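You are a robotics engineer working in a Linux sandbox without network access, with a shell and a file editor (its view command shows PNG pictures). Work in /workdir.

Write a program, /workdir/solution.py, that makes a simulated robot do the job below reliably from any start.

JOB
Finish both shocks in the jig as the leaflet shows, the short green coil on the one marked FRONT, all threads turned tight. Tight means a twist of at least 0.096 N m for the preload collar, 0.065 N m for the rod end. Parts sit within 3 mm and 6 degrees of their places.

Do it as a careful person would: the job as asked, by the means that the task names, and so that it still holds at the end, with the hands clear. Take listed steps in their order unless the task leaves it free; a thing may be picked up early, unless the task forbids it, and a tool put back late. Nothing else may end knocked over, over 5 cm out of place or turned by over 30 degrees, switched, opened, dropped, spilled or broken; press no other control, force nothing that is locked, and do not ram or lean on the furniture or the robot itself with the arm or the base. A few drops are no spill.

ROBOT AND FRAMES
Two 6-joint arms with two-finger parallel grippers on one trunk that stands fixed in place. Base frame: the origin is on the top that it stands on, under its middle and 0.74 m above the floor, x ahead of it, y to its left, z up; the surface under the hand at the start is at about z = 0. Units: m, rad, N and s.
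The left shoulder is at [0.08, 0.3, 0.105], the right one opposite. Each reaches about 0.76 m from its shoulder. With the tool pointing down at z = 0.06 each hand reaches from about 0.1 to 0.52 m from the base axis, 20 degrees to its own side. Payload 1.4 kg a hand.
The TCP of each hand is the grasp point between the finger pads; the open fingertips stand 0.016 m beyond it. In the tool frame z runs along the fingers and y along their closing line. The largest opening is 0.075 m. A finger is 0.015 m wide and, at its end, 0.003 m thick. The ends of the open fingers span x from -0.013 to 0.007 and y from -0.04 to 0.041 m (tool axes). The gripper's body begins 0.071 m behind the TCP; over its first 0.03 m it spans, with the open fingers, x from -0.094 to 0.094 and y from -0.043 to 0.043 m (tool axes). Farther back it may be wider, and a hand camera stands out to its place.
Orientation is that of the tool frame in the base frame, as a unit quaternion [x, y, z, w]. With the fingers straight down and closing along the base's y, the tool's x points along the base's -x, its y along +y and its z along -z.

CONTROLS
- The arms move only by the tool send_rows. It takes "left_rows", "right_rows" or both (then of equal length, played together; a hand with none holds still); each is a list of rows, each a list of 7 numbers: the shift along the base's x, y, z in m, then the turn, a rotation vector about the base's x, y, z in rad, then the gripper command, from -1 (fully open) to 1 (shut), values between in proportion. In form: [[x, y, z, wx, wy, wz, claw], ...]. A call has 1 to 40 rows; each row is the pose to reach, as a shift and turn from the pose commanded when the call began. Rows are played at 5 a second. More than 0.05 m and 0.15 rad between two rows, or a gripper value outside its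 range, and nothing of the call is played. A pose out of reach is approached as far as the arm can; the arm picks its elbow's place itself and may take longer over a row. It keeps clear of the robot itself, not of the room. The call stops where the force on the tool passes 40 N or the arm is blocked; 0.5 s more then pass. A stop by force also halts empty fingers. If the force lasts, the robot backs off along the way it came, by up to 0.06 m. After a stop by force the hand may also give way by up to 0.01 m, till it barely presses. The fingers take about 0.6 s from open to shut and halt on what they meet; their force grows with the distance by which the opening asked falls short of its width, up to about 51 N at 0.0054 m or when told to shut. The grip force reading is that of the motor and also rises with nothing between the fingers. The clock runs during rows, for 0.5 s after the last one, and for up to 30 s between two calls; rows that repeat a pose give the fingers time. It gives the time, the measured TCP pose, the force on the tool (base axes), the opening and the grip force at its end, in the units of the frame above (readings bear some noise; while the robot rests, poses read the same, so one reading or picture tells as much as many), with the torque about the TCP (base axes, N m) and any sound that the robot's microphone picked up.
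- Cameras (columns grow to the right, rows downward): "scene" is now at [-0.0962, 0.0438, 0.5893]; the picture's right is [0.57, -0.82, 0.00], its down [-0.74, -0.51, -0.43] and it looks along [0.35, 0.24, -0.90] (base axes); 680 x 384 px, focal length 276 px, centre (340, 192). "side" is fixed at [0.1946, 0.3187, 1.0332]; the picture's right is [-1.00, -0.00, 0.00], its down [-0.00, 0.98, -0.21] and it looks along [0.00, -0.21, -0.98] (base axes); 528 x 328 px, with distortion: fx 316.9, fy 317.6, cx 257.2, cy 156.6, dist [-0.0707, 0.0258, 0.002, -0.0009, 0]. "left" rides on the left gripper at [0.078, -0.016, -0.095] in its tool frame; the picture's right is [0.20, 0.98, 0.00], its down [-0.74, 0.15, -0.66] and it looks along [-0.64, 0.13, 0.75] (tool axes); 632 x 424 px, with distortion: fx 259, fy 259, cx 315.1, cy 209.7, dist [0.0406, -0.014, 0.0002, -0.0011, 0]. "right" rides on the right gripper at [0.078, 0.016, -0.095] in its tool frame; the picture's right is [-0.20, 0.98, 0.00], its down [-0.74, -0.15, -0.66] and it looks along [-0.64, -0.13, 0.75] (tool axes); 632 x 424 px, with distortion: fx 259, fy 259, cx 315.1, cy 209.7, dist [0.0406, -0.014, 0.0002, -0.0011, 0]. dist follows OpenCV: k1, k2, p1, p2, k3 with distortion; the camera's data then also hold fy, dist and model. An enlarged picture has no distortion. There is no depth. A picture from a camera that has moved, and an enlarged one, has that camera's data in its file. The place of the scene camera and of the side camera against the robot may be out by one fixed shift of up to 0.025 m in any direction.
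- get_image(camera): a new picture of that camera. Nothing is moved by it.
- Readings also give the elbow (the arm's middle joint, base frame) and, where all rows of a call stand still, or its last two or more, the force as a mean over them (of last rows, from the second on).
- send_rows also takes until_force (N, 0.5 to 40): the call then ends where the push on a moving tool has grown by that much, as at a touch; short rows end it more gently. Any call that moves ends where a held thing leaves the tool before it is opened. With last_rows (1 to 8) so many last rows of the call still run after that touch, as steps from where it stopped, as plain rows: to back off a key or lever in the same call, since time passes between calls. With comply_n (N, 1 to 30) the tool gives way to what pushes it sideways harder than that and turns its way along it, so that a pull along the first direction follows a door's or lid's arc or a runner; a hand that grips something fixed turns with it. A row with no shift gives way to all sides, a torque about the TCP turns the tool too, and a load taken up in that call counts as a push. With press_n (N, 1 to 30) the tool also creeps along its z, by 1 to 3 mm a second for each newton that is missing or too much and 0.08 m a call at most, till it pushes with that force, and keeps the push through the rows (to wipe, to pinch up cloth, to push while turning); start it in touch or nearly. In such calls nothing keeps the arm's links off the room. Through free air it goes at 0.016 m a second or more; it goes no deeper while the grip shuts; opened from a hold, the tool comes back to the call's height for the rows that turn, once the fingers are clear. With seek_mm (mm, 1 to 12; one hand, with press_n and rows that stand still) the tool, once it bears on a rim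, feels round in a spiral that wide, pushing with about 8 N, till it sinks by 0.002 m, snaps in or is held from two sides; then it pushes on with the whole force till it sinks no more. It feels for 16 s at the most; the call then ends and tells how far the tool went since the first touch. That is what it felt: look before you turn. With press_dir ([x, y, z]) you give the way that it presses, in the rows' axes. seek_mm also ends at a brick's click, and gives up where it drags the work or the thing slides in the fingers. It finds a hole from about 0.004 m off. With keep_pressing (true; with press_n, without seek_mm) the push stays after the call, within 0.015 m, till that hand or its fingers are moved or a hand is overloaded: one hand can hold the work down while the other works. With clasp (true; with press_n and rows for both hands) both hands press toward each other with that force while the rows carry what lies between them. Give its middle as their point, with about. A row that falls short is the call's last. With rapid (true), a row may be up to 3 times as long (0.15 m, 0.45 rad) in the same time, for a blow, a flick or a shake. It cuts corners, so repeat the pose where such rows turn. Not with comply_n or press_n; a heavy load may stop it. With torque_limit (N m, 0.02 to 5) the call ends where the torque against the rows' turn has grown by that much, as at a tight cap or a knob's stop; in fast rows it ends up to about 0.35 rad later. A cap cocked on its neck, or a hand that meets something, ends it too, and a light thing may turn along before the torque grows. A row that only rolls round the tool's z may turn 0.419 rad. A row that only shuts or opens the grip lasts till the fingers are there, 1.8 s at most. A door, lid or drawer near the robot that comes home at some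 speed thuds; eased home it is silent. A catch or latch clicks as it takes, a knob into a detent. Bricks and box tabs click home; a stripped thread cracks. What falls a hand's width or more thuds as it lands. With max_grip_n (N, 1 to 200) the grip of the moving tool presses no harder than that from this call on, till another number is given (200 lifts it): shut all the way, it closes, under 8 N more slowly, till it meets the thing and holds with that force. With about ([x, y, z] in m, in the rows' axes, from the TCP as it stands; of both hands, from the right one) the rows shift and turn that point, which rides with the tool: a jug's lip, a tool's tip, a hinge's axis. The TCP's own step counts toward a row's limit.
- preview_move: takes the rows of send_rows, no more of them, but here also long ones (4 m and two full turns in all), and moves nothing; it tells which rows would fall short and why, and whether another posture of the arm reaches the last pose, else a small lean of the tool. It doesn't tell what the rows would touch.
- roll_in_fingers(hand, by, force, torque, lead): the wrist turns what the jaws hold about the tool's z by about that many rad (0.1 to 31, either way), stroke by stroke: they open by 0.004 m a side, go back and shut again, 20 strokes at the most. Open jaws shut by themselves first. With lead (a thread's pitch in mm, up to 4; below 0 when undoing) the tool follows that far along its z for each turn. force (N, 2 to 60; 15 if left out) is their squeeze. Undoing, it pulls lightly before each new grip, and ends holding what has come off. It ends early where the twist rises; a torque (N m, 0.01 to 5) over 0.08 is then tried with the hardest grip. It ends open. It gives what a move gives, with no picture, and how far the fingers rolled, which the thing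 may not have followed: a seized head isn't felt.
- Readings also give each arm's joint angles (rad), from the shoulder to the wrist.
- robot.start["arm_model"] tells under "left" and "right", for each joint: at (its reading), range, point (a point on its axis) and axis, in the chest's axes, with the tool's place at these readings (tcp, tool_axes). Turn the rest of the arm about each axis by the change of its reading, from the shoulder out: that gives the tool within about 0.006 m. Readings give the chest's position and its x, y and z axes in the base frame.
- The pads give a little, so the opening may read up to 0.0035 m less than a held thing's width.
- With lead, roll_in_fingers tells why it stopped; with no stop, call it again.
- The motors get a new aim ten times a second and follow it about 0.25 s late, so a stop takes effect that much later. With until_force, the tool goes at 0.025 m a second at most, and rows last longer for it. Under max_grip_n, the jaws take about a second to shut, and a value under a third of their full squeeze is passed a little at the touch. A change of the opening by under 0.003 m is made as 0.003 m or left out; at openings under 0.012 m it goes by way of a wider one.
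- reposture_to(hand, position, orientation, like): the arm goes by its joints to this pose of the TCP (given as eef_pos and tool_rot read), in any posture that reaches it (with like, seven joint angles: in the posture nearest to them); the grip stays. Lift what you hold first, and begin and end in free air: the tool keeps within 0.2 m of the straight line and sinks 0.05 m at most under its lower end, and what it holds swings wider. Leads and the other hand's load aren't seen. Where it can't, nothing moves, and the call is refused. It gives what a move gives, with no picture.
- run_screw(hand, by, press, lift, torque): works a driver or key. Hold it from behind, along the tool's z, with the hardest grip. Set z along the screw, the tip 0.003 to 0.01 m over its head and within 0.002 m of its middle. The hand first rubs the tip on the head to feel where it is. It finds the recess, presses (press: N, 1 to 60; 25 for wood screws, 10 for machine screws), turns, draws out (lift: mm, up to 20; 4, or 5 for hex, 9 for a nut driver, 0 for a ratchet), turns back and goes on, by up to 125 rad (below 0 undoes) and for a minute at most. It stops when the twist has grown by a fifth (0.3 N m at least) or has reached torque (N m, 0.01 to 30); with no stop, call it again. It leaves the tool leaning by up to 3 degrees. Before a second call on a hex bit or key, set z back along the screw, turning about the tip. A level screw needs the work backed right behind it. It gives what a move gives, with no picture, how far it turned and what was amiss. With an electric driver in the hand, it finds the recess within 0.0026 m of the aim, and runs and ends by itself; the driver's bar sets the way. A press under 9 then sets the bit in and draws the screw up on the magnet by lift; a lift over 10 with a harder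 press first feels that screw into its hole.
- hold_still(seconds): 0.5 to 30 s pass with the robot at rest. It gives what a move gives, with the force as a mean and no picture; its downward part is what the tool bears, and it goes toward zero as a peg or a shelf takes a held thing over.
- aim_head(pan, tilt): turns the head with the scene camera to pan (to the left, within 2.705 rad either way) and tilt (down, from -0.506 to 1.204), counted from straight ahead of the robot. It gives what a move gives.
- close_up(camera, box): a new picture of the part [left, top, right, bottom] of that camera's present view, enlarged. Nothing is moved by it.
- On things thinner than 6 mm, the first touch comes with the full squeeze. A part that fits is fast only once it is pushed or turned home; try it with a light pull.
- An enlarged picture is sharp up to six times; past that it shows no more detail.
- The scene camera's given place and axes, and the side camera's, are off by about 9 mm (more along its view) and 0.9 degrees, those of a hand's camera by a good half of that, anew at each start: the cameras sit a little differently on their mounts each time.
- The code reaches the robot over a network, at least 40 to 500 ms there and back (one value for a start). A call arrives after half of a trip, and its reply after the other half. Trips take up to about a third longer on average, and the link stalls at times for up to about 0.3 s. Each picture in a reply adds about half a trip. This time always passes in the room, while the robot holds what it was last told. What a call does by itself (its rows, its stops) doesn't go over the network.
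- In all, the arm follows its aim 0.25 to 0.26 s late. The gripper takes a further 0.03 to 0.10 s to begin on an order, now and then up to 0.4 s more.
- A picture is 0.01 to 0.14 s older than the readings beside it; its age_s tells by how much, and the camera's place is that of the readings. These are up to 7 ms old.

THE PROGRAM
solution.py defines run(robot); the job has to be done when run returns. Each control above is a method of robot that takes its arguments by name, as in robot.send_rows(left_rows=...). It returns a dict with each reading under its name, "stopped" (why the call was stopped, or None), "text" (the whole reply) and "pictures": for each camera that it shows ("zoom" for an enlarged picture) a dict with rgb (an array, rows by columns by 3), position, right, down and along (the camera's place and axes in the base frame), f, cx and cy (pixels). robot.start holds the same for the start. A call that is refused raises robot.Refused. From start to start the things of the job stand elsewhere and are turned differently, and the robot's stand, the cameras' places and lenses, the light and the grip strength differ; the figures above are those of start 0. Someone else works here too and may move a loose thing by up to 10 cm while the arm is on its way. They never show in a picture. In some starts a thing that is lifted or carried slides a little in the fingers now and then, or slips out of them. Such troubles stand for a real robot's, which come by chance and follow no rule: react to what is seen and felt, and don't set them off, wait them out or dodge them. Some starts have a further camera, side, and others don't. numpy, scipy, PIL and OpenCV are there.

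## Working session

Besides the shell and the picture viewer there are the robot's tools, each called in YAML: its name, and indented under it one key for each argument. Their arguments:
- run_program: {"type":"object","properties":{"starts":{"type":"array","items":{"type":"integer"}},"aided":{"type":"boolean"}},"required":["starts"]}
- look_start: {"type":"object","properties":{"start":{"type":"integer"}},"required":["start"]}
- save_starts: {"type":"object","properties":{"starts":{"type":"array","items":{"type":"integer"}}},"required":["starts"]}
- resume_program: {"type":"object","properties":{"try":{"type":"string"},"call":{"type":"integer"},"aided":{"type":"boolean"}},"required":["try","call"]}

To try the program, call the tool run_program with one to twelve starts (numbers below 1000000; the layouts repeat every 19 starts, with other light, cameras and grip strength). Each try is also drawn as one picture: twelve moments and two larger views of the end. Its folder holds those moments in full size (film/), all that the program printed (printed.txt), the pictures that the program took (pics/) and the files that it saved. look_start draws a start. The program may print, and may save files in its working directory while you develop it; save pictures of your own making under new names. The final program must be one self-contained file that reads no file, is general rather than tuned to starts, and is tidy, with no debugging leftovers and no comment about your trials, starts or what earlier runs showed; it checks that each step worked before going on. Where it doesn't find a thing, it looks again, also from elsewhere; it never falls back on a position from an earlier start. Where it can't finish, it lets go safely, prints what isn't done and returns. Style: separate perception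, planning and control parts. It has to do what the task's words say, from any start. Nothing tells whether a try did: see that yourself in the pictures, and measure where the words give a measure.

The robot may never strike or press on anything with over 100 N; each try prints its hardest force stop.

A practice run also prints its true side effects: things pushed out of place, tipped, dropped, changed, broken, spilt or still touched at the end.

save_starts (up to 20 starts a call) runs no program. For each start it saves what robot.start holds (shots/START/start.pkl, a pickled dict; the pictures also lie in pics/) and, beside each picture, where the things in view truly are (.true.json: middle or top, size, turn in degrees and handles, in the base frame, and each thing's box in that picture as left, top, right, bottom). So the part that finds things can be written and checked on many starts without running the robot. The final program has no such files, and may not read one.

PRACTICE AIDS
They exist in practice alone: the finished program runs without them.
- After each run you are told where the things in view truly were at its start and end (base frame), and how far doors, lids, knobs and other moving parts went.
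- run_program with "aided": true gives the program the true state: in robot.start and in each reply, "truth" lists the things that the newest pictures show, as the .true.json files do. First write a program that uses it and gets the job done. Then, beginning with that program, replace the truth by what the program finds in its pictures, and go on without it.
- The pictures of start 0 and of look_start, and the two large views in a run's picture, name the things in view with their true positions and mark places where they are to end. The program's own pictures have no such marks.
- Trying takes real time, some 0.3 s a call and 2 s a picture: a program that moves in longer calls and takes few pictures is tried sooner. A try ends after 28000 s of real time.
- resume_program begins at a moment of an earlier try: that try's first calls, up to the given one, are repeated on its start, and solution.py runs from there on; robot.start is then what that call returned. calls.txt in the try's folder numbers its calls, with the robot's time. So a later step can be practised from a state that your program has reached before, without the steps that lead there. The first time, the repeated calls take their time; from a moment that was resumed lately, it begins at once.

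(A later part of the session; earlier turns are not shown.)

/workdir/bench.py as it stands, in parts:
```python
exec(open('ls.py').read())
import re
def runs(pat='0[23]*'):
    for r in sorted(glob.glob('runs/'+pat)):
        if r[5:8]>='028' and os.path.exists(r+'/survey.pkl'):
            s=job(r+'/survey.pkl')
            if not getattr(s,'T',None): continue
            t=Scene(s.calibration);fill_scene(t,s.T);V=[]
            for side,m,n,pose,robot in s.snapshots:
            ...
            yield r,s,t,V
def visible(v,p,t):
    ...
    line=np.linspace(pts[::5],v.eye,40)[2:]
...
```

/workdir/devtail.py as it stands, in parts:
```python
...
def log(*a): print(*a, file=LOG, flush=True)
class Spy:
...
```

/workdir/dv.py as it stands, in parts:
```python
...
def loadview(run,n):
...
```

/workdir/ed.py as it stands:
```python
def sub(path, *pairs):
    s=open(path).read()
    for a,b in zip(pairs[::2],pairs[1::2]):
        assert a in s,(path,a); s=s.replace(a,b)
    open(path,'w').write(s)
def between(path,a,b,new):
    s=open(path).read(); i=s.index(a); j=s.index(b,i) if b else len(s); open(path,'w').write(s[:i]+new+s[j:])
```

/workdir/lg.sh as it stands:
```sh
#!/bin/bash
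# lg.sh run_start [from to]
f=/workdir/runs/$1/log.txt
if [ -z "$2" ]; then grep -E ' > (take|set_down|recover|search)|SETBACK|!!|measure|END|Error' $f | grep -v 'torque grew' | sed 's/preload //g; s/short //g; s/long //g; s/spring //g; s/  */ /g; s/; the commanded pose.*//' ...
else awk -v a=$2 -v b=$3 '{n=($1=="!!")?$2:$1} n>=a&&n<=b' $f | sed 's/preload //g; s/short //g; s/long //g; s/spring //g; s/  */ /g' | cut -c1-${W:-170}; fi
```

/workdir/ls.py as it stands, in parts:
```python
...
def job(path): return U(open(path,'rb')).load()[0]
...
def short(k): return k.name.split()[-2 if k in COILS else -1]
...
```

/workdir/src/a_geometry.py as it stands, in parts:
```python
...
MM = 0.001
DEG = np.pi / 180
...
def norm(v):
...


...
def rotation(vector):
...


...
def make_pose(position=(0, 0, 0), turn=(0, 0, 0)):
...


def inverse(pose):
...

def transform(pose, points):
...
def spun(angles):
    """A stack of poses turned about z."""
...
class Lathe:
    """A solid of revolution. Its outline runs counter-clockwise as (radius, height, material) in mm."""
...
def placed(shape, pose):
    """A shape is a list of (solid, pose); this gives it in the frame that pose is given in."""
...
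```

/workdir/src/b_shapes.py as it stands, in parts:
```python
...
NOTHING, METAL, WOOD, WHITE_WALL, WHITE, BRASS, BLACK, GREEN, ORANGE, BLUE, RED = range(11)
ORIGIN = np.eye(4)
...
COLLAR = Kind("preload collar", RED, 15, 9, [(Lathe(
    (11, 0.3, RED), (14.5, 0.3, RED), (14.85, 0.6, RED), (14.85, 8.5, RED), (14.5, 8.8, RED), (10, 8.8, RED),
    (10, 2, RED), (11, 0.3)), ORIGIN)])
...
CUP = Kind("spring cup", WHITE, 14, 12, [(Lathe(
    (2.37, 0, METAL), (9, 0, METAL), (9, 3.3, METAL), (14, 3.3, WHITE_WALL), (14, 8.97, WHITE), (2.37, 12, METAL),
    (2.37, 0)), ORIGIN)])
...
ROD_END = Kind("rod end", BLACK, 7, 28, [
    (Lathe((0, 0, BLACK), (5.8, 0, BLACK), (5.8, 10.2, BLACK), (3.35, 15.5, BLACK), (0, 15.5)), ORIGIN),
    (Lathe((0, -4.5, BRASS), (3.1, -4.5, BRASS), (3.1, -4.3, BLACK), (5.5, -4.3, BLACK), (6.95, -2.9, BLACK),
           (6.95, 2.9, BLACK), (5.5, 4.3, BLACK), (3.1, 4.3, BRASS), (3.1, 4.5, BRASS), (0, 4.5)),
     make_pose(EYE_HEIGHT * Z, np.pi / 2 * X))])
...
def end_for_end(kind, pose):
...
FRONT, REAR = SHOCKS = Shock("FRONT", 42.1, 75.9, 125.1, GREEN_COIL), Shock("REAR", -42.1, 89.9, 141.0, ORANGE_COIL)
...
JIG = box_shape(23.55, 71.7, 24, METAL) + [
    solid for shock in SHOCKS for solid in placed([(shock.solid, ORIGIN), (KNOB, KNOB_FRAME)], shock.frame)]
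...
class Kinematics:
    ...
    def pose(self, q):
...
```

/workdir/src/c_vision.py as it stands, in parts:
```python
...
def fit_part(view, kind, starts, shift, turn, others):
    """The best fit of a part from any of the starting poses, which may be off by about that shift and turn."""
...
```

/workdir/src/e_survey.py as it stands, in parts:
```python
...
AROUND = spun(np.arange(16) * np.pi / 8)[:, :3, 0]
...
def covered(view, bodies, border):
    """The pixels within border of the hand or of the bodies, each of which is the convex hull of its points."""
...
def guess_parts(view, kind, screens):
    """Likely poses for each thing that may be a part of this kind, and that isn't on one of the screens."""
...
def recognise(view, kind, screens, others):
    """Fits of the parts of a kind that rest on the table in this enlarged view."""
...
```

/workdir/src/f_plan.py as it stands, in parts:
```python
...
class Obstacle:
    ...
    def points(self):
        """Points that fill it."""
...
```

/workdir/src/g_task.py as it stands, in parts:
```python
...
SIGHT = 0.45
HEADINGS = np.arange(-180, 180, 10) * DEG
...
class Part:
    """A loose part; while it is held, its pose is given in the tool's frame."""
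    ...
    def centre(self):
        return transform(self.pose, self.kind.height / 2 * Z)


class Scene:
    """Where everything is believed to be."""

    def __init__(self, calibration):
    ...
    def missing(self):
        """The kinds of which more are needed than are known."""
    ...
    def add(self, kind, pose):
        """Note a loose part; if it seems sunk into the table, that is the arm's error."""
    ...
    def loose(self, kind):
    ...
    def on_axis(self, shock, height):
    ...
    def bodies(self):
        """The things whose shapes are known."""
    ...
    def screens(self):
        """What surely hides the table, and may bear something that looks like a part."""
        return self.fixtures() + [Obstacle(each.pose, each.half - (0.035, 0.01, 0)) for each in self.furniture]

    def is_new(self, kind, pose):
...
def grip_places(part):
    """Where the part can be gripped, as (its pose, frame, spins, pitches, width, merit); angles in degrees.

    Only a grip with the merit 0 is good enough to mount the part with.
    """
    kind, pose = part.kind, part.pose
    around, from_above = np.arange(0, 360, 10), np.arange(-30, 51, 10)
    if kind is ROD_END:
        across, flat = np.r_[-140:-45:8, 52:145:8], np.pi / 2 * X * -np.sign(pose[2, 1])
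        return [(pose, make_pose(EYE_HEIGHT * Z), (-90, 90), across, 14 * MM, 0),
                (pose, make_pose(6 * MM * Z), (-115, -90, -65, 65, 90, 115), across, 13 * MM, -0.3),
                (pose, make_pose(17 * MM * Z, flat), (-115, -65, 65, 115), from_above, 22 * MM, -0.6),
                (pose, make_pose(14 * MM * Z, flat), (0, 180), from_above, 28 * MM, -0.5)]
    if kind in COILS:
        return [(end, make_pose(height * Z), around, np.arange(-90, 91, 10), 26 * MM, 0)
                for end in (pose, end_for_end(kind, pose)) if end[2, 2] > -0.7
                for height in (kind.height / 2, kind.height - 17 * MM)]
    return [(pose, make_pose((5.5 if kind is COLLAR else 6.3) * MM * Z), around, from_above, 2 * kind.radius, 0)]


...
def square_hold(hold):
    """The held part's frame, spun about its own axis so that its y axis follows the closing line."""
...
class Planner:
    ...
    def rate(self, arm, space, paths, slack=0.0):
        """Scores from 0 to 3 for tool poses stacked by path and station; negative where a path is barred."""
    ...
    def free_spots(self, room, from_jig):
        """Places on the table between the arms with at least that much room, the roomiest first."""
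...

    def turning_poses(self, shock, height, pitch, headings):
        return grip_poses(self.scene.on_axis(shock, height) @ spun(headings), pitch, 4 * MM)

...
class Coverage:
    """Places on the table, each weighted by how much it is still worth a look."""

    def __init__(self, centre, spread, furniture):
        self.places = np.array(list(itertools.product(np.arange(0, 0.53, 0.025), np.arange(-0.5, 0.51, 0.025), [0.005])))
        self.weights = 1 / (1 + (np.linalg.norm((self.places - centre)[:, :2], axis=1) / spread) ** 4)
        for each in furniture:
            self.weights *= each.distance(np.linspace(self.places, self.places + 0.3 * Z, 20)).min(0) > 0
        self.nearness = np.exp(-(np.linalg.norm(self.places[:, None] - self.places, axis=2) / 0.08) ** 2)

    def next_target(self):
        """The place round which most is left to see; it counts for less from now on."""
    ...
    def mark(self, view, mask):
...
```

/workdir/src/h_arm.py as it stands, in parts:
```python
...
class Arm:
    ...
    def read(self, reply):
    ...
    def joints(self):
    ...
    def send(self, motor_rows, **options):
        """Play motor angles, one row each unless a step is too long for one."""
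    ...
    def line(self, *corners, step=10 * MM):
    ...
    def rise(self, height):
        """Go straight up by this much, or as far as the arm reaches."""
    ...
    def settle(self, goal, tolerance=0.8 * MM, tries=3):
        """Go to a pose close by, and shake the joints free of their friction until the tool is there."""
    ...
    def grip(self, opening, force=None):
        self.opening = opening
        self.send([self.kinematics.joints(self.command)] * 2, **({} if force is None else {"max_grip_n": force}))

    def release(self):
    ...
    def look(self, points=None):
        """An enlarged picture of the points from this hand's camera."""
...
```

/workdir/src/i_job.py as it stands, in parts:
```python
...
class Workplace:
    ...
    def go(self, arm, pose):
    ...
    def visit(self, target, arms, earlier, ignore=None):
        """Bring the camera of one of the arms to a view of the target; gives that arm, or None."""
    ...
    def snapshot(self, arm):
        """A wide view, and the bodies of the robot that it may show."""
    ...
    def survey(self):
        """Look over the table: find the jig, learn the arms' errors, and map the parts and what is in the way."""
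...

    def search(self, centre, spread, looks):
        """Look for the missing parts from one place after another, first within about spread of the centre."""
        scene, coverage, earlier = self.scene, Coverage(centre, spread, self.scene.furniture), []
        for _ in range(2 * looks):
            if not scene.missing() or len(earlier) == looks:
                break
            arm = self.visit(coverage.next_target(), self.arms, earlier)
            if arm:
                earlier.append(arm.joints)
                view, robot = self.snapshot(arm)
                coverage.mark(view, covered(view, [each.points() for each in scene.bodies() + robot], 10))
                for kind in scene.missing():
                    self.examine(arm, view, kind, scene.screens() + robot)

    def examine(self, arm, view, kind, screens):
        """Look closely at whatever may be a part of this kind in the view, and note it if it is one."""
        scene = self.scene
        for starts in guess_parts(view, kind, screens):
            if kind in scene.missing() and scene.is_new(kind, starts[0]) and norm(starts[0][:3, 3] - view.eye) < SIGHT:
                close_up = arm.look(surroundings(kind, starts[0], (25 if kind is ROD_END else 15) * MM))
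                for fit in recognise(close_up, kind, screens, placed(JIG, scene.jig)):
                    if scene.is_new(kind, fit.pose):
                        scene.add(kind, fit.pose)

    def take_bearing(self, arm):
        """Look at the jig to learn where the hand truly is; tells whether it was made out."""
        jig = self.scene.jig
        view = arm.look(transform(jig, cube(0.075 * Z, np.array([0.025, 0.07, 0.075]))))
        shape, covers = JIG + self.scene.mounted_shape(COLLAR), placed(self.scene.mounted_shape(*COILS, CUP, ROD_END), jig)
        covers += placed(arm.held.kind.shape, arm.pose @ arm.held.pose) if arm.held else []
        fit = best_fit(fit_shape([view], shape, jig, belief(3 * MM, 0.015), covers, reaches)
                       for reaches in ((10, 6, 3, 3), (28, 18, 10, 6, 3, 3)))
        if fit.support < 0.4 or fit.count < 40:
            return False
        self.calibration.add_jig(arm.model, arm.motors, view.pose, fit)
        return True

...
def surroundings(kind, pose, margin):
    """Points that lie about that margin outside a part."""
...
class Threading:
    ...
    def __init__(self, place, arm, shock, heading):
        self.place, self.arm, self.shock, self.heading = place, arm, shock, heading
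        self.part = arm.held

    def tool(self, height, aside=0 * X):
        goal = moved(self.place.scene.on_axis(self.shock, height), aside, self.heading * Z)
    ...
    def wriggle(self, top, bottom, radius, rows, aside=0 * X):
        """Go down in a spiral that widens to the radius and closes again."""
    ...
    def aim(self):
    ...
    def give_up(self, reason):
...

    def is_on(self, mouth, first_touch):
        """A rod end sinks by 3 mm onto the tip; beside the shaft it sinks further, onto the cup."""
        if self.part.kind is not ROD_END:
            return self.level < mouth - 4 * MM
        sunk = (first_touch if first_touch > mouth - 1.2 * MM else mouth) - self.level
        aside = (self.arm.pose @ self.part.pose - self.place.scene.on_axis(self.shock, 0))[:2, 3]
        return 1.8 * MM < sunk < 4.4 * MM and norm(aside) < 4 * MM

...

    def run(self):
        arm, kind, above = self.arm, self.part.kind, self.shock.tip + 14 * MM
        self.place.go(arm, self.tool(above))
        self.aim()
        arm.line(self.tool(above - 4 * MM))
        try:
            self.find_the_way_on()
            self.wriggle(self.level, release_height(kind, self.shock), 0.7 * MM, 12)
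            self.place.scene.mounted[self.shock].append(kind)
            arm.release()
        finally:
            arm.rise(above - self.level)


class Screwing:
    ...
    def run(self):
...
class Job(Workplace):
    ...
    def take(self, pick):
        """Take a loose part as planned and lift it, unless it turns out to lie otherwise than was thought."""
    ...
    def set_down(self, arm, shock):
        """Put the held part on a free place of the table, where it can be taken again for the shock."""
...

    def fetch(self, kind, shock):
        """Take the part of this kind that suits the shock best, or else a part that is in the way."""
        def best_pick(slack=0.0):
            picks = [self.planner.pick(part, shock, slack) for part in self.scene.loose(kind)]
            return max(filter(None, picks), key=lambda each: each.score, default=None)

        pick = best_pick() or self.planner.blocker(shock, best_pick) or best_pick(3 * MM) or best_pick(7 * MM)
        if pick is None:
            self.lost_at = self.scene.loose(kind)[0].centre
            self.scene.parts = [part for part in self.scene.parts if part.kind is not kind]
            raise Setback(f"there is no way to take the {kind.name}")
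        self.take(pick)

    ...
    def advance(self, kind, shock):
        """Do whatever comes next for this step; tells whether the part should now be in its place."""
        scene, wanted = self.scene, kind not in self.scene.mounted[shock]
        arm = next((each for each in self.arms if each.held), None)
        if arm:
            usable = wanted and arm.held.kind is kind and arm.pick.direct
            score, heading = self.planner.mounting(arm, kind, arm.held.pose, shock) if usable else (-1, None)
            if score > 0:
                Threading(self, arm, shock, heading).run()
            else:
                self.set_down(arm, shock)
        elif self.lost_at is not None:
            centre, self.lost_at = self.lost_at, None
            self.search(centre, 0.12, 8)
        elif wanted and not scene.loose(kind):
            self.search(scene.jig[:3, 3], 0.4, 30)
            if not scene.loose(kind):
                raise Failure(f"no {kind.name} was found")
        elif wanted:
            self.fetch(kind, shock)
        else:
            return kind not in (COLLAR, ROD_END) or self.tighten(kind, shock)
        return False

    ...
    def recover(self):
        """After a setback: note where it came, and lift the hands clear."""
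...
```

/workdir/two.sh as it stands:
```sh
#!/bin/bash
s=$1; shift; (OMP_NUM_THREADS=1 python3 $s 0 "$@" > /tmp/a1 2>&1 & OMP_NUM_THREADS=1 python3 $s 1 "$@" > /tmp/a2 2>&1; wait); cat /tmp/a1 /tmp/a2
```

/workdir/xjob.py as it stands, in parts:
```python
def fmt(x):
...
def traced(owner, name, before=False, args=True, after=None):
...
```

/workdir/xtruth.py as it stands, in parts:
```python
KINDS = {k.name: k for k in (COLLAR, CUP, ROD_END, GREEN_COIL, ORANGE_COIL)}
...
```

```bash
cd /workdir; cat > e4.py <<'E'
exec(open('ed.py').read())
sub('src/g_task.py','(0.035, 0.01, 0)','(0.04, 0.01, 0)')
between('src/i_job.py','    def search(','    def take_bearing','''    def search(self, centre, spread, looks):
        """Look for the missing parts from one place after another, first within about spread of the centre."""
        scene, coverage = self.scene, Coverage(centre, spread, self.scene.screens())
        earlier, hints = [], []
        for attempt in range(2 * looks):
            if not scene.missing() or len(earlier) == looks:
                break
            hints = [hint for hint in hints if hint.kind in scene.missing() and hint.kind is not CUP]
            target = hints.pop().centre if hints and attempt % 2 else coverage.next_target()
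            arm = self.visit(target, self.arms, earlier)
            if arm:
                earlier.append(arm.joints)
                view, robot = self.snapshot(arm)
                coverage.mark(view, covered(view, [each.points() for each in scene.bodies() + robot], 10))
                for kind in scene.missing():
                    hints += self.examine(arm, view, kind, scene.screens() + robot)

    def examine(self, arm, view, kind, screens):
        """Look closely at what may be parts of this kind, and note those that are; gives the doubtful ones."""
        scene, doubtful = self.scene, []
        for guess, *_ in guess_parts(view, kind, screens):
            if kind in scene.missing() and scene.is_new(kind, guess) and norm(guess[:3, 3] - view.eye) < SIGHT:
                close_up = arm.look(surroundings(kind, guess, (25 if kind is ROD_END else 18) * MM))
                fits = list(recognise(close_up, kind, screens, placed(JIG, scene.jig)))
                doubtful += [] if fits else [Part(kind, guess)]
                for fit in fits:
                    if scene.is_new(kind, fit.pose):
                        scene.add(kind, fit.pose)
        return doubtful

''')
sub('src/g_task.py','spread, furniture):','spread, screens):','for each in furniture:\n            self.weights','for each in screens:\n            self.weights')
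E
python3 e4.py; cat > t21.py <<'E'
exec(open('bench.py').read())
for i,(r,s,t,V) in enumerate(runs()):
    if i%2!=int(sys.argv[1]): continue
    o=[];seen=set();taken=set()
    for l in open(r+'/log.txt'):
        m=re.search(r'> take Pick\(\w+ (.*coil)',l)
        if m: taken.add(m[1])
        m=re.search(r'(\d+) fit_part (.*coil)',l)
        if m and m[2] not in taken and m.groups() not in seen:
            seen.add(m.groups());k=KINDS[m[2]];v=loadview(r,int(m[1]));p=t.loose(k)[0]
            for st in guess_parts(v,k,s.scene.screens()):
                f=fit_part(v,k,st,np.array([8,8,5])*MM,.25,placed(JIG,s.scene.jig));e=norm(Part(k,f.pose).centre-p.centre);a=np.arccos(min(1,abs(f.pose[:3,2]@p.pose[:3,2])))/DEG
                o.append('%s%s %.2f/%d'%(short(k)[0],m[1],f.support,f.count)+(' BAD(%d,%d)'%(e*1000,a) if e>.015 or a>10 else ''))
    print(r[5:],', '.join(o))
E
./two.sh t21.py
```

```text
028_start40 g70 0.53/128 BAD(3,25), g88 0.44/85 BAD(16,45), g97 0.70/198 BAD(7,20), o108 0.88/308
028_start53 g69 0.90/253, o80 0.80/240
029_start42 g70 0.88/254, o75 0.26/85 BAD(47,50), o76 0.26/87 BAD(47,50), o93 0.94/330
029_start48 g72 0.84/241 BAD(1,48), o75 0.86/301
030_start40 g83 0.35/90 BAD(22,64), o98 0.89/313, g104 0.62/121 BAD(11,28)
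030_start44 g72 0.79/227, o85 0.66/192, o127 0.61/214, o461 0.63/202 BAD(17,7), o503 0.27/91 BAD(46,88), o511 0.56/116 BAD(75,50)
030_start46 g79 0.82/235, o88 0.86/303
030_start51 g76 0.75/217, o105 0.86/301
030_start56 g72 0.84/225, o77 0.92/323
028_start44 o76 0.33/74 BAD(19,6), g80 0.86/249, o94 0.79/229
029_start39 g80 0.84/241, o95 0.93/327, o99 0.62/201, o109 0.59/203, o126 0.59/207, o132 0.51/138 BAD(63,48), o135 0.64/226, o154 0.51/132, o160 0.32/97 BAD(51,67), o172 0.38/87 BAD(50,44)
029_start43 g70 0.79/227, o86 0.68/212
030_start38 g84 0.80/231, o102 0.82/290
030_start41 g76 0.88/254, o80 0.86/302
030_start45 g70 0.85/245, o83 0.83/173, o87 0.79/251, o126 0.25/85 BAD(65,64), o392 0.44/142, o411 0.33/111 BAD(59,62), o433 0.28/61 BAD(93,79)
030_start47 g75 0.83/230, o119 0.83/253
030_start53 g75 0.84/193, o83 0.87/305
```

```bash
cd /workdir; cat > t22.py <<'E'
exec(open('ls.py').read())
import re
for r in sorted(glob.glob('runs/%s*'%sys.argv[1])):
  s=job(sorted(glob.glob(r+'/done*.pkl') or [r+'/survey.pkl'])[-1]);on=None
  for l in open(r+'/log.txt'):
    m=re.search(r'> complete rod end (\w+)',l)
    if m: sh=FRONT if m[1]=='FRONT' else REAR; tip=s.scene.on_axis(sh,sh.tip)[:3,3]*1000; on=1; print('\n'+r.split('start')[1],sh.name,end=': ')
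    if on and '> take' in l: print(l.split()[0],re.search(r'Pick\((\w)',l)[1],re.search(r'th-?\d+',l)[0],end=' ')
    m=re.search(r'follow .*part <\[(.*?)\]',l)
    if on and m:
      d=np.array(m[1].split(),float)-tip
      if norm(d)<15 and d[2]<3: print('(%.1f %.1f %.1f)'%tuple(d),end='')
E
python3 t22.py 030; echo; for s in 40 56; do ./lg.sh 030_start$s | tail -n 14 | grep -v "stops so far"; done; ./lg.sh 030_start53 | grep -B2 -A3 reach;  ./lg.sh 030_start41 | head -8; grep "fit_part preload" runs/030_start41/log.txt | head -3
```

```text
38 FRONT: 401 r th132 420 r th92 (0.6 0.4 -1.4)(0.0 1.1 -1.4)(0.6 -1.6 -8.5)(0.7 -1.7 -1.1)(-2.4 -0.3 -1.6)(-3.5 -0.5 -1.7)(-3.7 1.4 -4.3)(-2.8 1.0 -4.6)
38 REAR: 524 l th-99 545 r th92 551 r th92 (-0.0 0.6 -1.5)(-0.0 1.9 -1.7)(-0.5 2.1 -1.6)(0.6 -0.7 2.1)(-2.6 0.4 -2.1)(-3.4 2.2 -4.6)(-2.0 0.2 -4.4)(2.8 1.0 -2.4)(2.5 -0.7 -7.7)(-0.0 -1.7 1.2)(-0.0 3.3 -1.8)(-0.5 3.3 -1.7)(-1.1 5.0 -2.1)(-0.2 -1.1 1.5)(0.1 -2.1 -2.0)(-0.4 -4.0 -8.3)(0.1 -2.4 1.8)624 r th-59 (-0.4 0.8 -4.2)(-1.0 0.7 -4.1)
40 FRONT: 502 r th-59 (-1.1 0.9 -3.4)(-1.9 1.2 -3.3)(-2.0 1.2 -3.4)
40 REAR: 599 r th124 604 r th116 622 r th-75 (0.9 0.2 -0.7)(-0.7 -0.3 -3.0)(-0.8 0.6 -3.2)
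41 FRONT: 453 l th-67 (-0.7 -0.2 -2.5)(-1.8 -1.0 -2.2)(-0.8 -0.3 -2.3)
41 REAR: 545 l th100 565 r th-67 (0.3 0.2 -0.2)(-0.4 0.5 -1.9)(-0.3 0.3 -2.0)(-0.8 0.8 -1.8)
46 FRONT: 409 l th-67 (-0.1 -0.5 0.5)(-0.2 -1.4 -1.0)(-0.2 -1.4 -1.0)(-0.1 -0.6 -0.4)(0.3 -0.7 -1.1)(0.1 -1.7 -1.1)(-0.0 -1.7 -1.1)(-0.0 -0.7 -0.8)(3.9 -1.3 1.4)(4.1 -3.2 1.6)(7.1 -0.7 -5.5)(1.0 1.3 0.7)(0.6 -0.5 -2.1)(0.1 -1.0 -1.8)
46 REAR: 533 r th100 (-0.1 -0.2 -2.2)(-0.7 1.4 -4.1)(-1.2 1.6 -4.2)
47 FRONT: 481 l th124 504 r th-59 (-0.2 -0.1 -0.7)(0.1 -0.3 -0.7)(0.2 -0.3 -0.7)(-0.2 -0.5 0.1)(-1.7 1.2 -1.2)(-1.3 1.0 -1.2)(-1.3 1.0 -1.2)(-0.3 -0.1 -0.3)(3.4 1.6 2.1)(4.1 1.4 2.4)(4.8 3.0 -2.7)(1.1 2.0 2.9)(-0.1 4.5 1.9)(1.6 3.7 2.5)(1.4 3.8 2.4)(0.8 -1.4 1.5)(0.6 -0.1 0.9)(0.3 0.4 -1.4)(-0.4 0.7 -1.3)
47 REAR: 649 r th-124 669 r th-68 (2.4 1.6 0.9)(5.6 1.2 0.4)(4.9 -0.9 -6.0)(-1.6 -0.3 -2.3)(-1.7 0.1 -2.3)(-1.7 0.7 -2.0)
53 FRONT: 512 r th-59 (1.2 -0.4 0.0)(1.2 -0.3 0.1)(1.2 0.1 0.0)(0.7 -0.3 1.0)(-0.2 1.0 2.6)(-0.7 0.6 0.5)(0.2 -0.2 0.7)
53 REAR: 
56 FRONT: 492 r th92 (0.3 0.4 -1.8)(-0.9 0.8 -4.0)(-0.9 0.5 -4.1)
56 REAR: 592 r th-67 (-0.7 1.3 -2.6)(-0.7 0.7 -2.8)(-0.8 1.1 -2.7)
 604 > search [ 0.34 -0.09 0.01] 0.1200 8 t=1211
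 604 > take Pick(right rod end<[ 331.3 -113.4 7.9] z[ 0.91 0.4 -0.14]> 2.85 th116 w23 False) t=1211
 616 > set_down right REAR t=1231
 622 > take Pick(right rod end<[ 357.7 -148.4 7.9] z[ 0.19 -0.97 -0.14]> 3.79 th-75 w23 True) t=1244
 !! 697 send_rows stopped in row 1 (left hand): the held thing left the tool
 697 SETBACK in follow: stopped in row 1 (left hand): the held thing left the tool
 !! 712 send_rows stopped in row 1 (left hand): the held thing left the tool
 712 SETBACK in stroke: stopped in row 1 (left hand): the held thing left the tool
 715 SETBACK in run: stopped in row 1 (left hand): the held thing left the tool
 715 SETBACK in tighten: stopped in row 1 (left hand): the held thing left the tool
 715 > recover t=1460
 719 measure rod end REAR -> 0.0017
 748 measure rod end REAR -> -0.0005
END cpu 52.118889406
 !! 667 send_rows stopped in row 2 (right hand): the held thing left the tool
 667 SETBACK in stroke: stopped in row 2 (right hand): the held thing left the tool
 670 SETBACK in run: stopped in row 2 (right hand): the held thing left the tool
 670 SETBACK in tighten: stopped in row 2 (right hand): the held thing left the tool
 670 > recover t=1496
 682 measure rod end REAR -> 0.0021
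 !! 694 send_rows stopped in row 1 (right hand): the held thing left the tool
 694 SETBACK in stroke: stopped in row 1 (right hand): the held thing left the tool
 697 SETBACK in run: stopped in row 1 (right hand): the held thing left the tool
 697 SETBACK in tighten: stopped in row 1 (right hand): the held thing left the tool
 697 > recover t=1552
 701 measure rod end REAR -> 0.0015
 743 measure rod end REAR -> -0.0002
END cpu 45.88640188
 456 measure cup FRONT -> -0.0001
 456 > take Pick(right cup<[ 146. -249.8 0. ] z[ 0. -0. 1.]> 3.21 th-19 w37 True) t=876
 !! 462 send_rows None ["right hand out of reach, approached as far as the arm can: row 1 (row 1: the arm would meet the robot's b
 462 SETBACK in settle: out of reach
 462 SETBACK in take: out of reach
 462 > recover t=887
 463 > search [ 0.15 -0.25 0.01] 0.1200 8 t=888
 485 > take Pick(right cup<[ 143.1 -255.8 0.1] z[ 0.01 -0. 1. ]> 2.83 th-19 w37 True) t=939
71 > search [0.25 0.01 0. ] 0.3000 22 t=86
 83 > take Pick(left collar<[314.7 -55.1 0.2] z[-0.01 -0. 1. ]> 4.15 th20 w39 True) t=99
 185 measure collar FRONT -> 0.0007
 185 > recover t=332
 185 > search [ 0.16 -0.06 0.01] 0.1200 8 t=332
 189 > take Pick(left collar<[156.4 -64.6 -0.2] z[-0.01 -0. 1. ]> 4.14 th29 w39 True) t=339
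 289 measure collar REAR -> 0.0009
 289 > take Pick(right green coil<[ 389.6 -115.2 14.4] z[-0.3 0.95 -0.02]> 3.33 th70 w35 True) t=567
 74 fit_part preload collar -> Fit(0.62,96,<[162.9 -62.2   8.9] z[-0.03 -0.21 -0.98]>)
 75 fit_part preload collar -> Fit(0.93,114,<[314.7 -55.1   0.2] z[-0.01 -0.    1.  ]>)
  87 fit_part preload collar -> Fit(0.86,156,<[313.1 -55.9  -2.1] z[0.01 0.01 1.  ]>)
```

```bash
cd /workdir
cat > e4.py <<'E'
exec(open('ed.py').read())
between('src/i_job.py','    def is_on(self','    def run(self):\n        arm, kind, above','''    def touch(self, aside):
        """Lower the part onto the mouth, and tell the level at which it stays."""
        self.arm.line(self.tool(self.mouth + 6 * MM, aside), step=4 * MM)
        self.arm.settle(self.tool(self.mouth + 5 * MM, aside))
        self.arm.line(self.tool(self.mouth - 7 * MM, aside), step=2 * MM)
        return self.level

    def is_on(self, rim):
        """A rod end sinks from its rim by about 3 mm onto the tip; beside the shaft it sinks further, onto the cup."""
        if self.part.kind is not ROD_END:
            return self.level < self.mouth - 4 * MM
        aside = (self.arm.pose @ self.part.pose - self.place.scene.on_axis(self.shock, 0))[:2, 3]
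        return 1.5 * MM < rim - self.level < 4.2 * MM and norm(aside) < 4.5 * MM

    def find_the_way_on(self):
        sideways = 2 * MM * rotation(self.heading * Z) @ Y
        for aside in (0 * X, *2.5 * MM * AROUND[[8, 0, 4, 12]]):
            self.arm.settle(self.tool(self.mouth + 7 * MM), 2 * MM, 2)
            self.aim()
            rim = max(self.touch(aside + side * sideways) for side in ((1, -1) if self.part.kind is ROD_END else (0,)))
            for radius in (3 * MM, 5.5 * MM):
                if not self.is_on(rim):
                    self.wriggle(self.mouth - 7 * MM, self.mouth - 10 * MM, radius, 24, aside)
                if self.is_on(rim):
                    return
            self.arm.rise(self.mouth + 7 * MM - self.level)
        self.give_up("does not go on")

''')
sub('src/i_job.py','''        self.part = arm.held
''','''        self.part = arm.held
        self.mouth = shock.tip if self.part.kind in (CUP, ROD_END) else shock.body_top + 2 * MM
''',
'''        self.arm.line(self.tool(self.mouth + 6 * MM, aside), step=4 * MM)
''','''        if self.level < self.mouth + 4 * MM:
            self.arm.rise(self.mouth + 7 * MM - self.level)
''',
'''            else:
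                self.set_down(arm, shock)
        elif self.lost_at''','''            elif not (arm.pick.part.is_overturned and self.set_upright(arm)):
                self.set_down(arm, shock)
        elif self.lost_at''',
'''    def fetch(self''','''    def set_upright(self, arm):
        """Turn the held ring over and let go of it low above a free place; tells whether there was room."""
        tool = self.planner.righting(arm)
        if tool is not None:
            self.go(arm, tool)
            self.lost_at = tool[:3, 3]
            arm.release()
        return tool is not None

    def fetch(self''')
sub('src/h_arm.py','''        self.opening = opening
        self.send([self.kinematics.joints(self.command)] * 2, **({} if force is None else {"max_grip_n": force}))
''','''        """Move the fingers; a part that turns between them as they shut may stop them once."""
        self.opening, options = opening, {} if force is None else {"max_grip_n": force}
        for _ in range(2):
            with contextlib.suppress(Setback):
                self.send([self.kinematics.joints(self.command)] * 2, **options)
                break
''')
sub('src/g_task.py','''        return transform(self.pose, self.kind.height / 2 * Z)
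''','''        return transform(self.pose, self.kind.height / 2 * Z)

    @property
    def is_overturned(self):
        return self.kind in (COLLAR, CUP) and self.pose[2, 2] < 0.7
''',
'''    return [(pose, make_pose((5.5 if kind is COLLAR else 6.3) * MM * Z), around, from_above, 2 * kind.radius, 0)]
''','''    rim = make_pose((5.5 if kind is COLLAR else 6.3) * MM * Z)
    places = [(pose, rim, around, from_above, 2 * kind.radius, 0)]
    if part.is_overturned:
        places += [(pose, rim, around, (-90, -70, 70, 90), 2 * kind.radius, -0.1)]
        places += [(pose, rim @ make_pose(turn=np.pi * X), around, (pitch,), 2 * kind.radius, (pitch - 50) / 25)
                   for pitch in (-20, 0, 20, 30, 40)]
    return places
''',
'''    def turning_poses(''','''    def righting(self, arm):
        """The lowest tool pose over a free place from which the held ring lands right side up, or None."""
        space, grip = self.space(arm, arm.gap + 12 * MM), inverse(square_hold(arm.held.pose))
        spots = list(itertools.islice(self.free_spots(0.04, 0.1), 8))
        for height, tilt, spot in itertools.product(range(15, 130, 15), (0, -30, 30, -60, 60), spots):
            tools = make_pose(spot + height * MM * Z) @ spun(HEADINGS[::2]) @ make_pose(turn=tilt * DEG * Y) @ grip
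            scores = self.rate(arm, space, tools[:, None])
            if scores.max() > 2.2:
                return tools[scores.argmax()]
        return None

    def turning_poses(''')
E
python3 e4.py; cat > x11.py <<'E'
def flip(s, kind):
    global grip_places
    old = grip_places; grip_places = lambda part: [(*g[:3], (40,), *g[4:]) for g in old(part)]
    pick = max(filter(None, [s.planner.pick(p, FRONT) for p in s.scene.loose(kind) if not p.is_overturned]), key=lambda p: p.score); grip_places = old
    s.take(pick); a = pick.arm; a.held.pose = end_for_end(kind, a.held.pose); log('FLIP', s.set_upright(a), fmt(a.pose)); s.search(s.lost_at, .12, 8); s.lost_at = None
    log('FLIPPED', fmt(s.scene.loose(kind)), [(t['centre'], t['tilt']) for t in Spy.truth if t['name'] == kind.name])
def survey2(s):
    survey(s)
    for kind in (CUP, CUP, COLLAR):
        for _ in range(2):
            try: flip(s, kind); break
            except Setback: s.recover(); s.search(s.lost_at, .12, 8)
    if np.sum(s.robot.start['pictures']['left']['rgb']) % 1 == 0 and os.getcwd().endswith(('4', '1')):
        COLLAR.shape = [(Lathe((10, 0.3, RED), (14.5, 0.3, RED), (14.85, 0.6, RED), (14.85, 8.5, RED), (14.5, 8.8, RED), (10, 8.8, RED), (10, 0.3)), ORIGIN)]
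        g = globals(); w = g['ways_to_rest']; g['ways_to_rest'] = lambda k: w(k)[:-1] if k is COLLAR else w(k)
        for p in s.scene.loose(COLLAR):
            if p.is_overturned: p.pose = end_for_end(COLLAR, p.pose)
Job.survey = survey2
traced(Job, 'set_upright', after=lambda s, a: fmt(a.pose))
E
./mk.sh xtruth.py xjob.py x7.py x11.py
```

```text
(no output)
```

run_program:
  starts: [44,45,51,53]
  aided: true

```text
start 44: the program ran to its end; ended at 144 s after 113 calls; force stops 0; side effects: none; picture: runs/031_start44/film.png
truly, at the start (base frame, m): short green coil middle [0.23, -0.138, 0.042], turned -79.0 degrees; spring cup middle [0.349, -0.126, 0.006], turned 154.0 degrees; long orange coil middle [0.307, 0.175, 0.05], turned -117.0 degrees; spring cup middle [0.313, 0.301, 0.006], turned -99.0 degrees; preload collar middle [0.252, 0.009, 0.005], turned 72.0 degrees; rod end middle [0.344, -0.01, 0.006], turned 35.0 degrees; preload collar middle [0.177, 0.214, 0.005], turned -10.0 degrees; rod end middle [0.366, 0.235, 0.006], turned 89.0 degrees; stripped gear middle [0.309, -0.335, 0.02], turned -90.0 degrees; gear board middle [0.265, -0.335, 0.011], turned -90.0 degrees; peg board middle [0.285, 0.188, 0.01], turned -90.0 degrees; new gear middle [0.221, -0.335, 0.02], turned -90.0 degrees; mug middle [0.57, 0.4, 0.048], turned 130.0 degrees; leaflet middle [0.529, -0.5, 0.133], turned -90.0 degrees; peg board middle [0.198, -0.172, 0.01], turned -79.0 degrees; leaflet middle [0.534, -0.008, 0.133], turned -87.0 degrees
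truly, at the end (base frame, m): short green coil middle [0.23, -0.138, 0.042], turned -79.0 degrees; spring cup middle [0.355, -0.143, 0.006], turned 134.0 degrees; long orange coil middle [0.307, 0.175, 0.05], turned -117.0 degrees; spring cup middle [0.313, 0.301, 0.006], turned -99.0 degrees; preload collar middle [0.252, 0.009, 0.005], turned 72.0 degrees; rod end middle [0.344, -0.01, 0.006], turned 35.0 degrees; preload collar middle [0.177, 0.214, 0.005], turned -10.0 degrees; rod end middle [0.366, 0.235, 0.006], turned 89.0 degrees; stripped gear middle [0.309, -0.335, 0.02], turned -90.0 degrees; new gear middle [0.221, -0.335, 0.02], turned -90.0 degrees; gear board middle [0.265, -0.335, 0.011], turned -90.0 degrees; peg board middle [0.285, 0.188, 0.01], turned -90.0 degrees; peg board middle [0.198, -0.172, 0.01], turned -79.0 degrees; leaflet middle [0.529, -0.5, 0.133], turned -90.0 degrees; mug middle [0.57, 0.4, 0.048], turned 130.0 degrees; scrap tray middle [0.332, -0.67, 0.012], turned -90.0 degrees
CRASH

start 45: the program ran to its end; ended at 134 s after 111 calls; force stops 0; side effects: none; picture: runs/031_start45/film.png
truly, at the start (base frame, m): short green coil middle [0.316, -0.135, 0.042], turned -99.0 degrees; spring cup middle [0.237, -0.136, 0.017], turned 179.0 degrees; long orange coil middle [0.223, 0.166, 0.05], turned -119.0 degrees; spring cup middle [0.153, -0.056, 0.006], turned 157.0 degrees; preload collar middle [0.143, -0.143, 0.005], turned 51.0 degrees; rod end middle [0.216, -0.27, 0.006], turned 16.0 degrees; preload collar middle [0.355, 0.149, 0.005], turned -34.0 degrees; rod end middle [0.281, 0.277, 0.006], turned 0.0 degrees; stripped gear middle [0.309, -0.335, 0.02], turned -90.0 degrees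; gear board middle [0.265, -0.335, 0.011], turned -90.0 degrees; new gear middle [0.221, -0.335, 0.02], turned -90.0 degrees; mug middle [0.57, 0.4, 0.048], turned 130.0 degrees; peg board middle [0.274, -0.155, 0.01], turned -99.0 degrees; leaflet middle [0.529, -0.5, 0.133], turned -90.0 degrees; peg board middle [0.177, 0.161, 0.01], turned -119.0 degrees; leaflet middle [0.535, 0.02, 0.133], turned -100.0 degrees
truly, at the end (base frame, m): short green coil middle [0.316, -0.135, 0.042], turned -99.0 degrees; spring cup middle [0.237, -0.136, 0.017], turned 179.0 degrees; long orange coil middle [0.223, 0.166, 0.05], turned -119.0 degrees; spring cup middle [0.371, 0.251, 0.006], turned -22.0 degrees; preload collar middle [0.143, -0.143, 0.005], turned 51.0 degrees; rod end middle [0.216, -0.27, 0.006], turned 16.0 degrees; preload collar middle [0.355, 0.149, 0.005], turned -34.0 degrees; rod end middle [0.281, 0.277, 0.006], turned 0.0 degrees; stripped gear middle [0.309, -0.335, 0.02], turned -90.0 degrees; new gear middle [0.221, -0.335, 0.02], turned -90.0 degrees; gear board middle [0.265, -0.335, 0.011], turned -90.0 degrees; peg board middle [0.274, -0.155, 0.01], turned -99.0 degrees; peg board middle [0.177, 0.161, 0.01], turned -119.0 degrees; leaflet middle [0.529, -0.5, 0.133], turned -90.0 degrees; mug middle [0.57, 0.4, 0.048], turned 130.0 degrees; scrap tray middle [0.332, -0.67, 0.012], turned -90.0 degrees
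CRASH

start 51: the program ran to its end; ended at 241 s after 171 calls; force stops 0; side effects: none; picture: runs/031_start51/film.png
truly, at the start (base frame, m): short green coil middle [0.247, -0.088, 0.034], turned 3.0 degrees; spring cup middle [0.137, -0.14, 0.006], turned -113.0 degrees; long orange coil middle [0.424, 0.158, 0.013], turned 163.0 degrees; spring cup middle [0.174, -0.086, 0.006], turned 118.0 degrees; preload collar middle [0.391, -0.204, 0.005], turned -172.0 degrees; rod end middle [0.369, -0.012, 0.006], turned -29.0 degrees; preload collar middle [0.48, 0.175, 0.005], turned -8.0 degrees; rod end middle [0.141, 0.175, 0.006], turned -30.0 degrees; peg board middle [0.285, -0.268, 0.01], turned -90.0 degrees; mug middle [0.57, 0.3, 0.048], turned 130.0 degrees; stripped gear middle [0.309, -0.435, 0.02], turned -90.0 degrees; gear board middle [0.265, -0.435, 0.011], turned -90.0 degrees; peg board middle [0.295, 0.079, 0.01], turned -100.0 degrees; leaflet middle [0.556, -0.072, 0.133], turned -87.0 degrees; leaflet middle [0.529, -0.6, 0.133], turned -90.0 degrees
truly, at the end (base frame, m): 
CRASH

start 53: the program ran to its end; ended at 210 s after 159 calls; force stops 0; side effects: none; picture: runs/031_start53/film.png
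truly, at the start (base frame, m): short green coil middle [0.343, -0.208, 0.013], turned -116.0 degrees; spring cup middle [0.153, -0.253, 0.006], turned -130.0 degrees; long orange coil middle [0.351, 0.2, 0.042], turned 129.0 degrees; spring cup middle [0.215, -0.102, 0.006], turned -132.0 degrees; preload collar middle [0.225, -0.224, 0.009], turned -49.0 degrees; rod end middle [0.396, -0.359, 0.006], turned -57.0 degrees; preload collar middle [0.186, 0.236, 0.005], turned -81.0 degrees; rod end middle [0.224, 0.109, 0.014], turned -170.0 degrees; peg board middle [0.286, -0.281, 0.01], turned -87.0 degrees; stripped gear middle [0.309, -0.435, 0.02], turned -90.0 degrees; gear board middle [0.265, -0.435, 0.011], turned -90.0 degrees; new gear middle [0.221, -0.435, 0.02], turned -90.0 degrees; mug middle [0.57, 0.3, 0.048], turned 130.0 degrees; leaflet middle [0.472, -0.102, 0.133], turned -88.0 degrees; peg board middle [0.27, 0.102, 0.01], turned -96.0 degrees; leaflet middle [0.529, -0.6, 0.133], turned -90.0 degrees
truly, at the end (base frame, m): short green coil middle [0.343, -0.208, 0.013], turned -116.0 degrees; spring cup middle [0.153, -0.253, 0.006], turned -130.0 degrees; long orange coil middle [0.351, 0.2, 0.042], turned 129.0 degrees; spring cup middle [0.213, 0.232, 0.014], turned 162.0 degrees; preload collar middle [0.225, -0.224, 0.009], turned -49.0 degrees; rod end middle [0.396, -0.359, 0.006], turned -57.0 degrees; preload collar middle [0.186, 0.236, 0.005], turned -81.0 degrees; rod end middle [0.224, 0.109, 0.014], turned -170.0 degrees; peg board middle [0.286, -0.281, 0.01], turned -87.0 degrees; stripped gear middle [0.309, -0.435, 0.02], turned -90.0 degrees; gear board middle [0.265, -0.435, 0.011], turned -90.0 degrees; peg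 board middle [0.27, 0.102, 0.01], turned -96.0 degrees; leaflet middle [0.472, -0.102, 0.133], turned -88.0 degrees; mug middle [0.57, 0.3, 0.048], turned 130.0 degrees; leaflet middle [0.529, -0.6, 0.133], turned -90.0 degrees
CRASH
```

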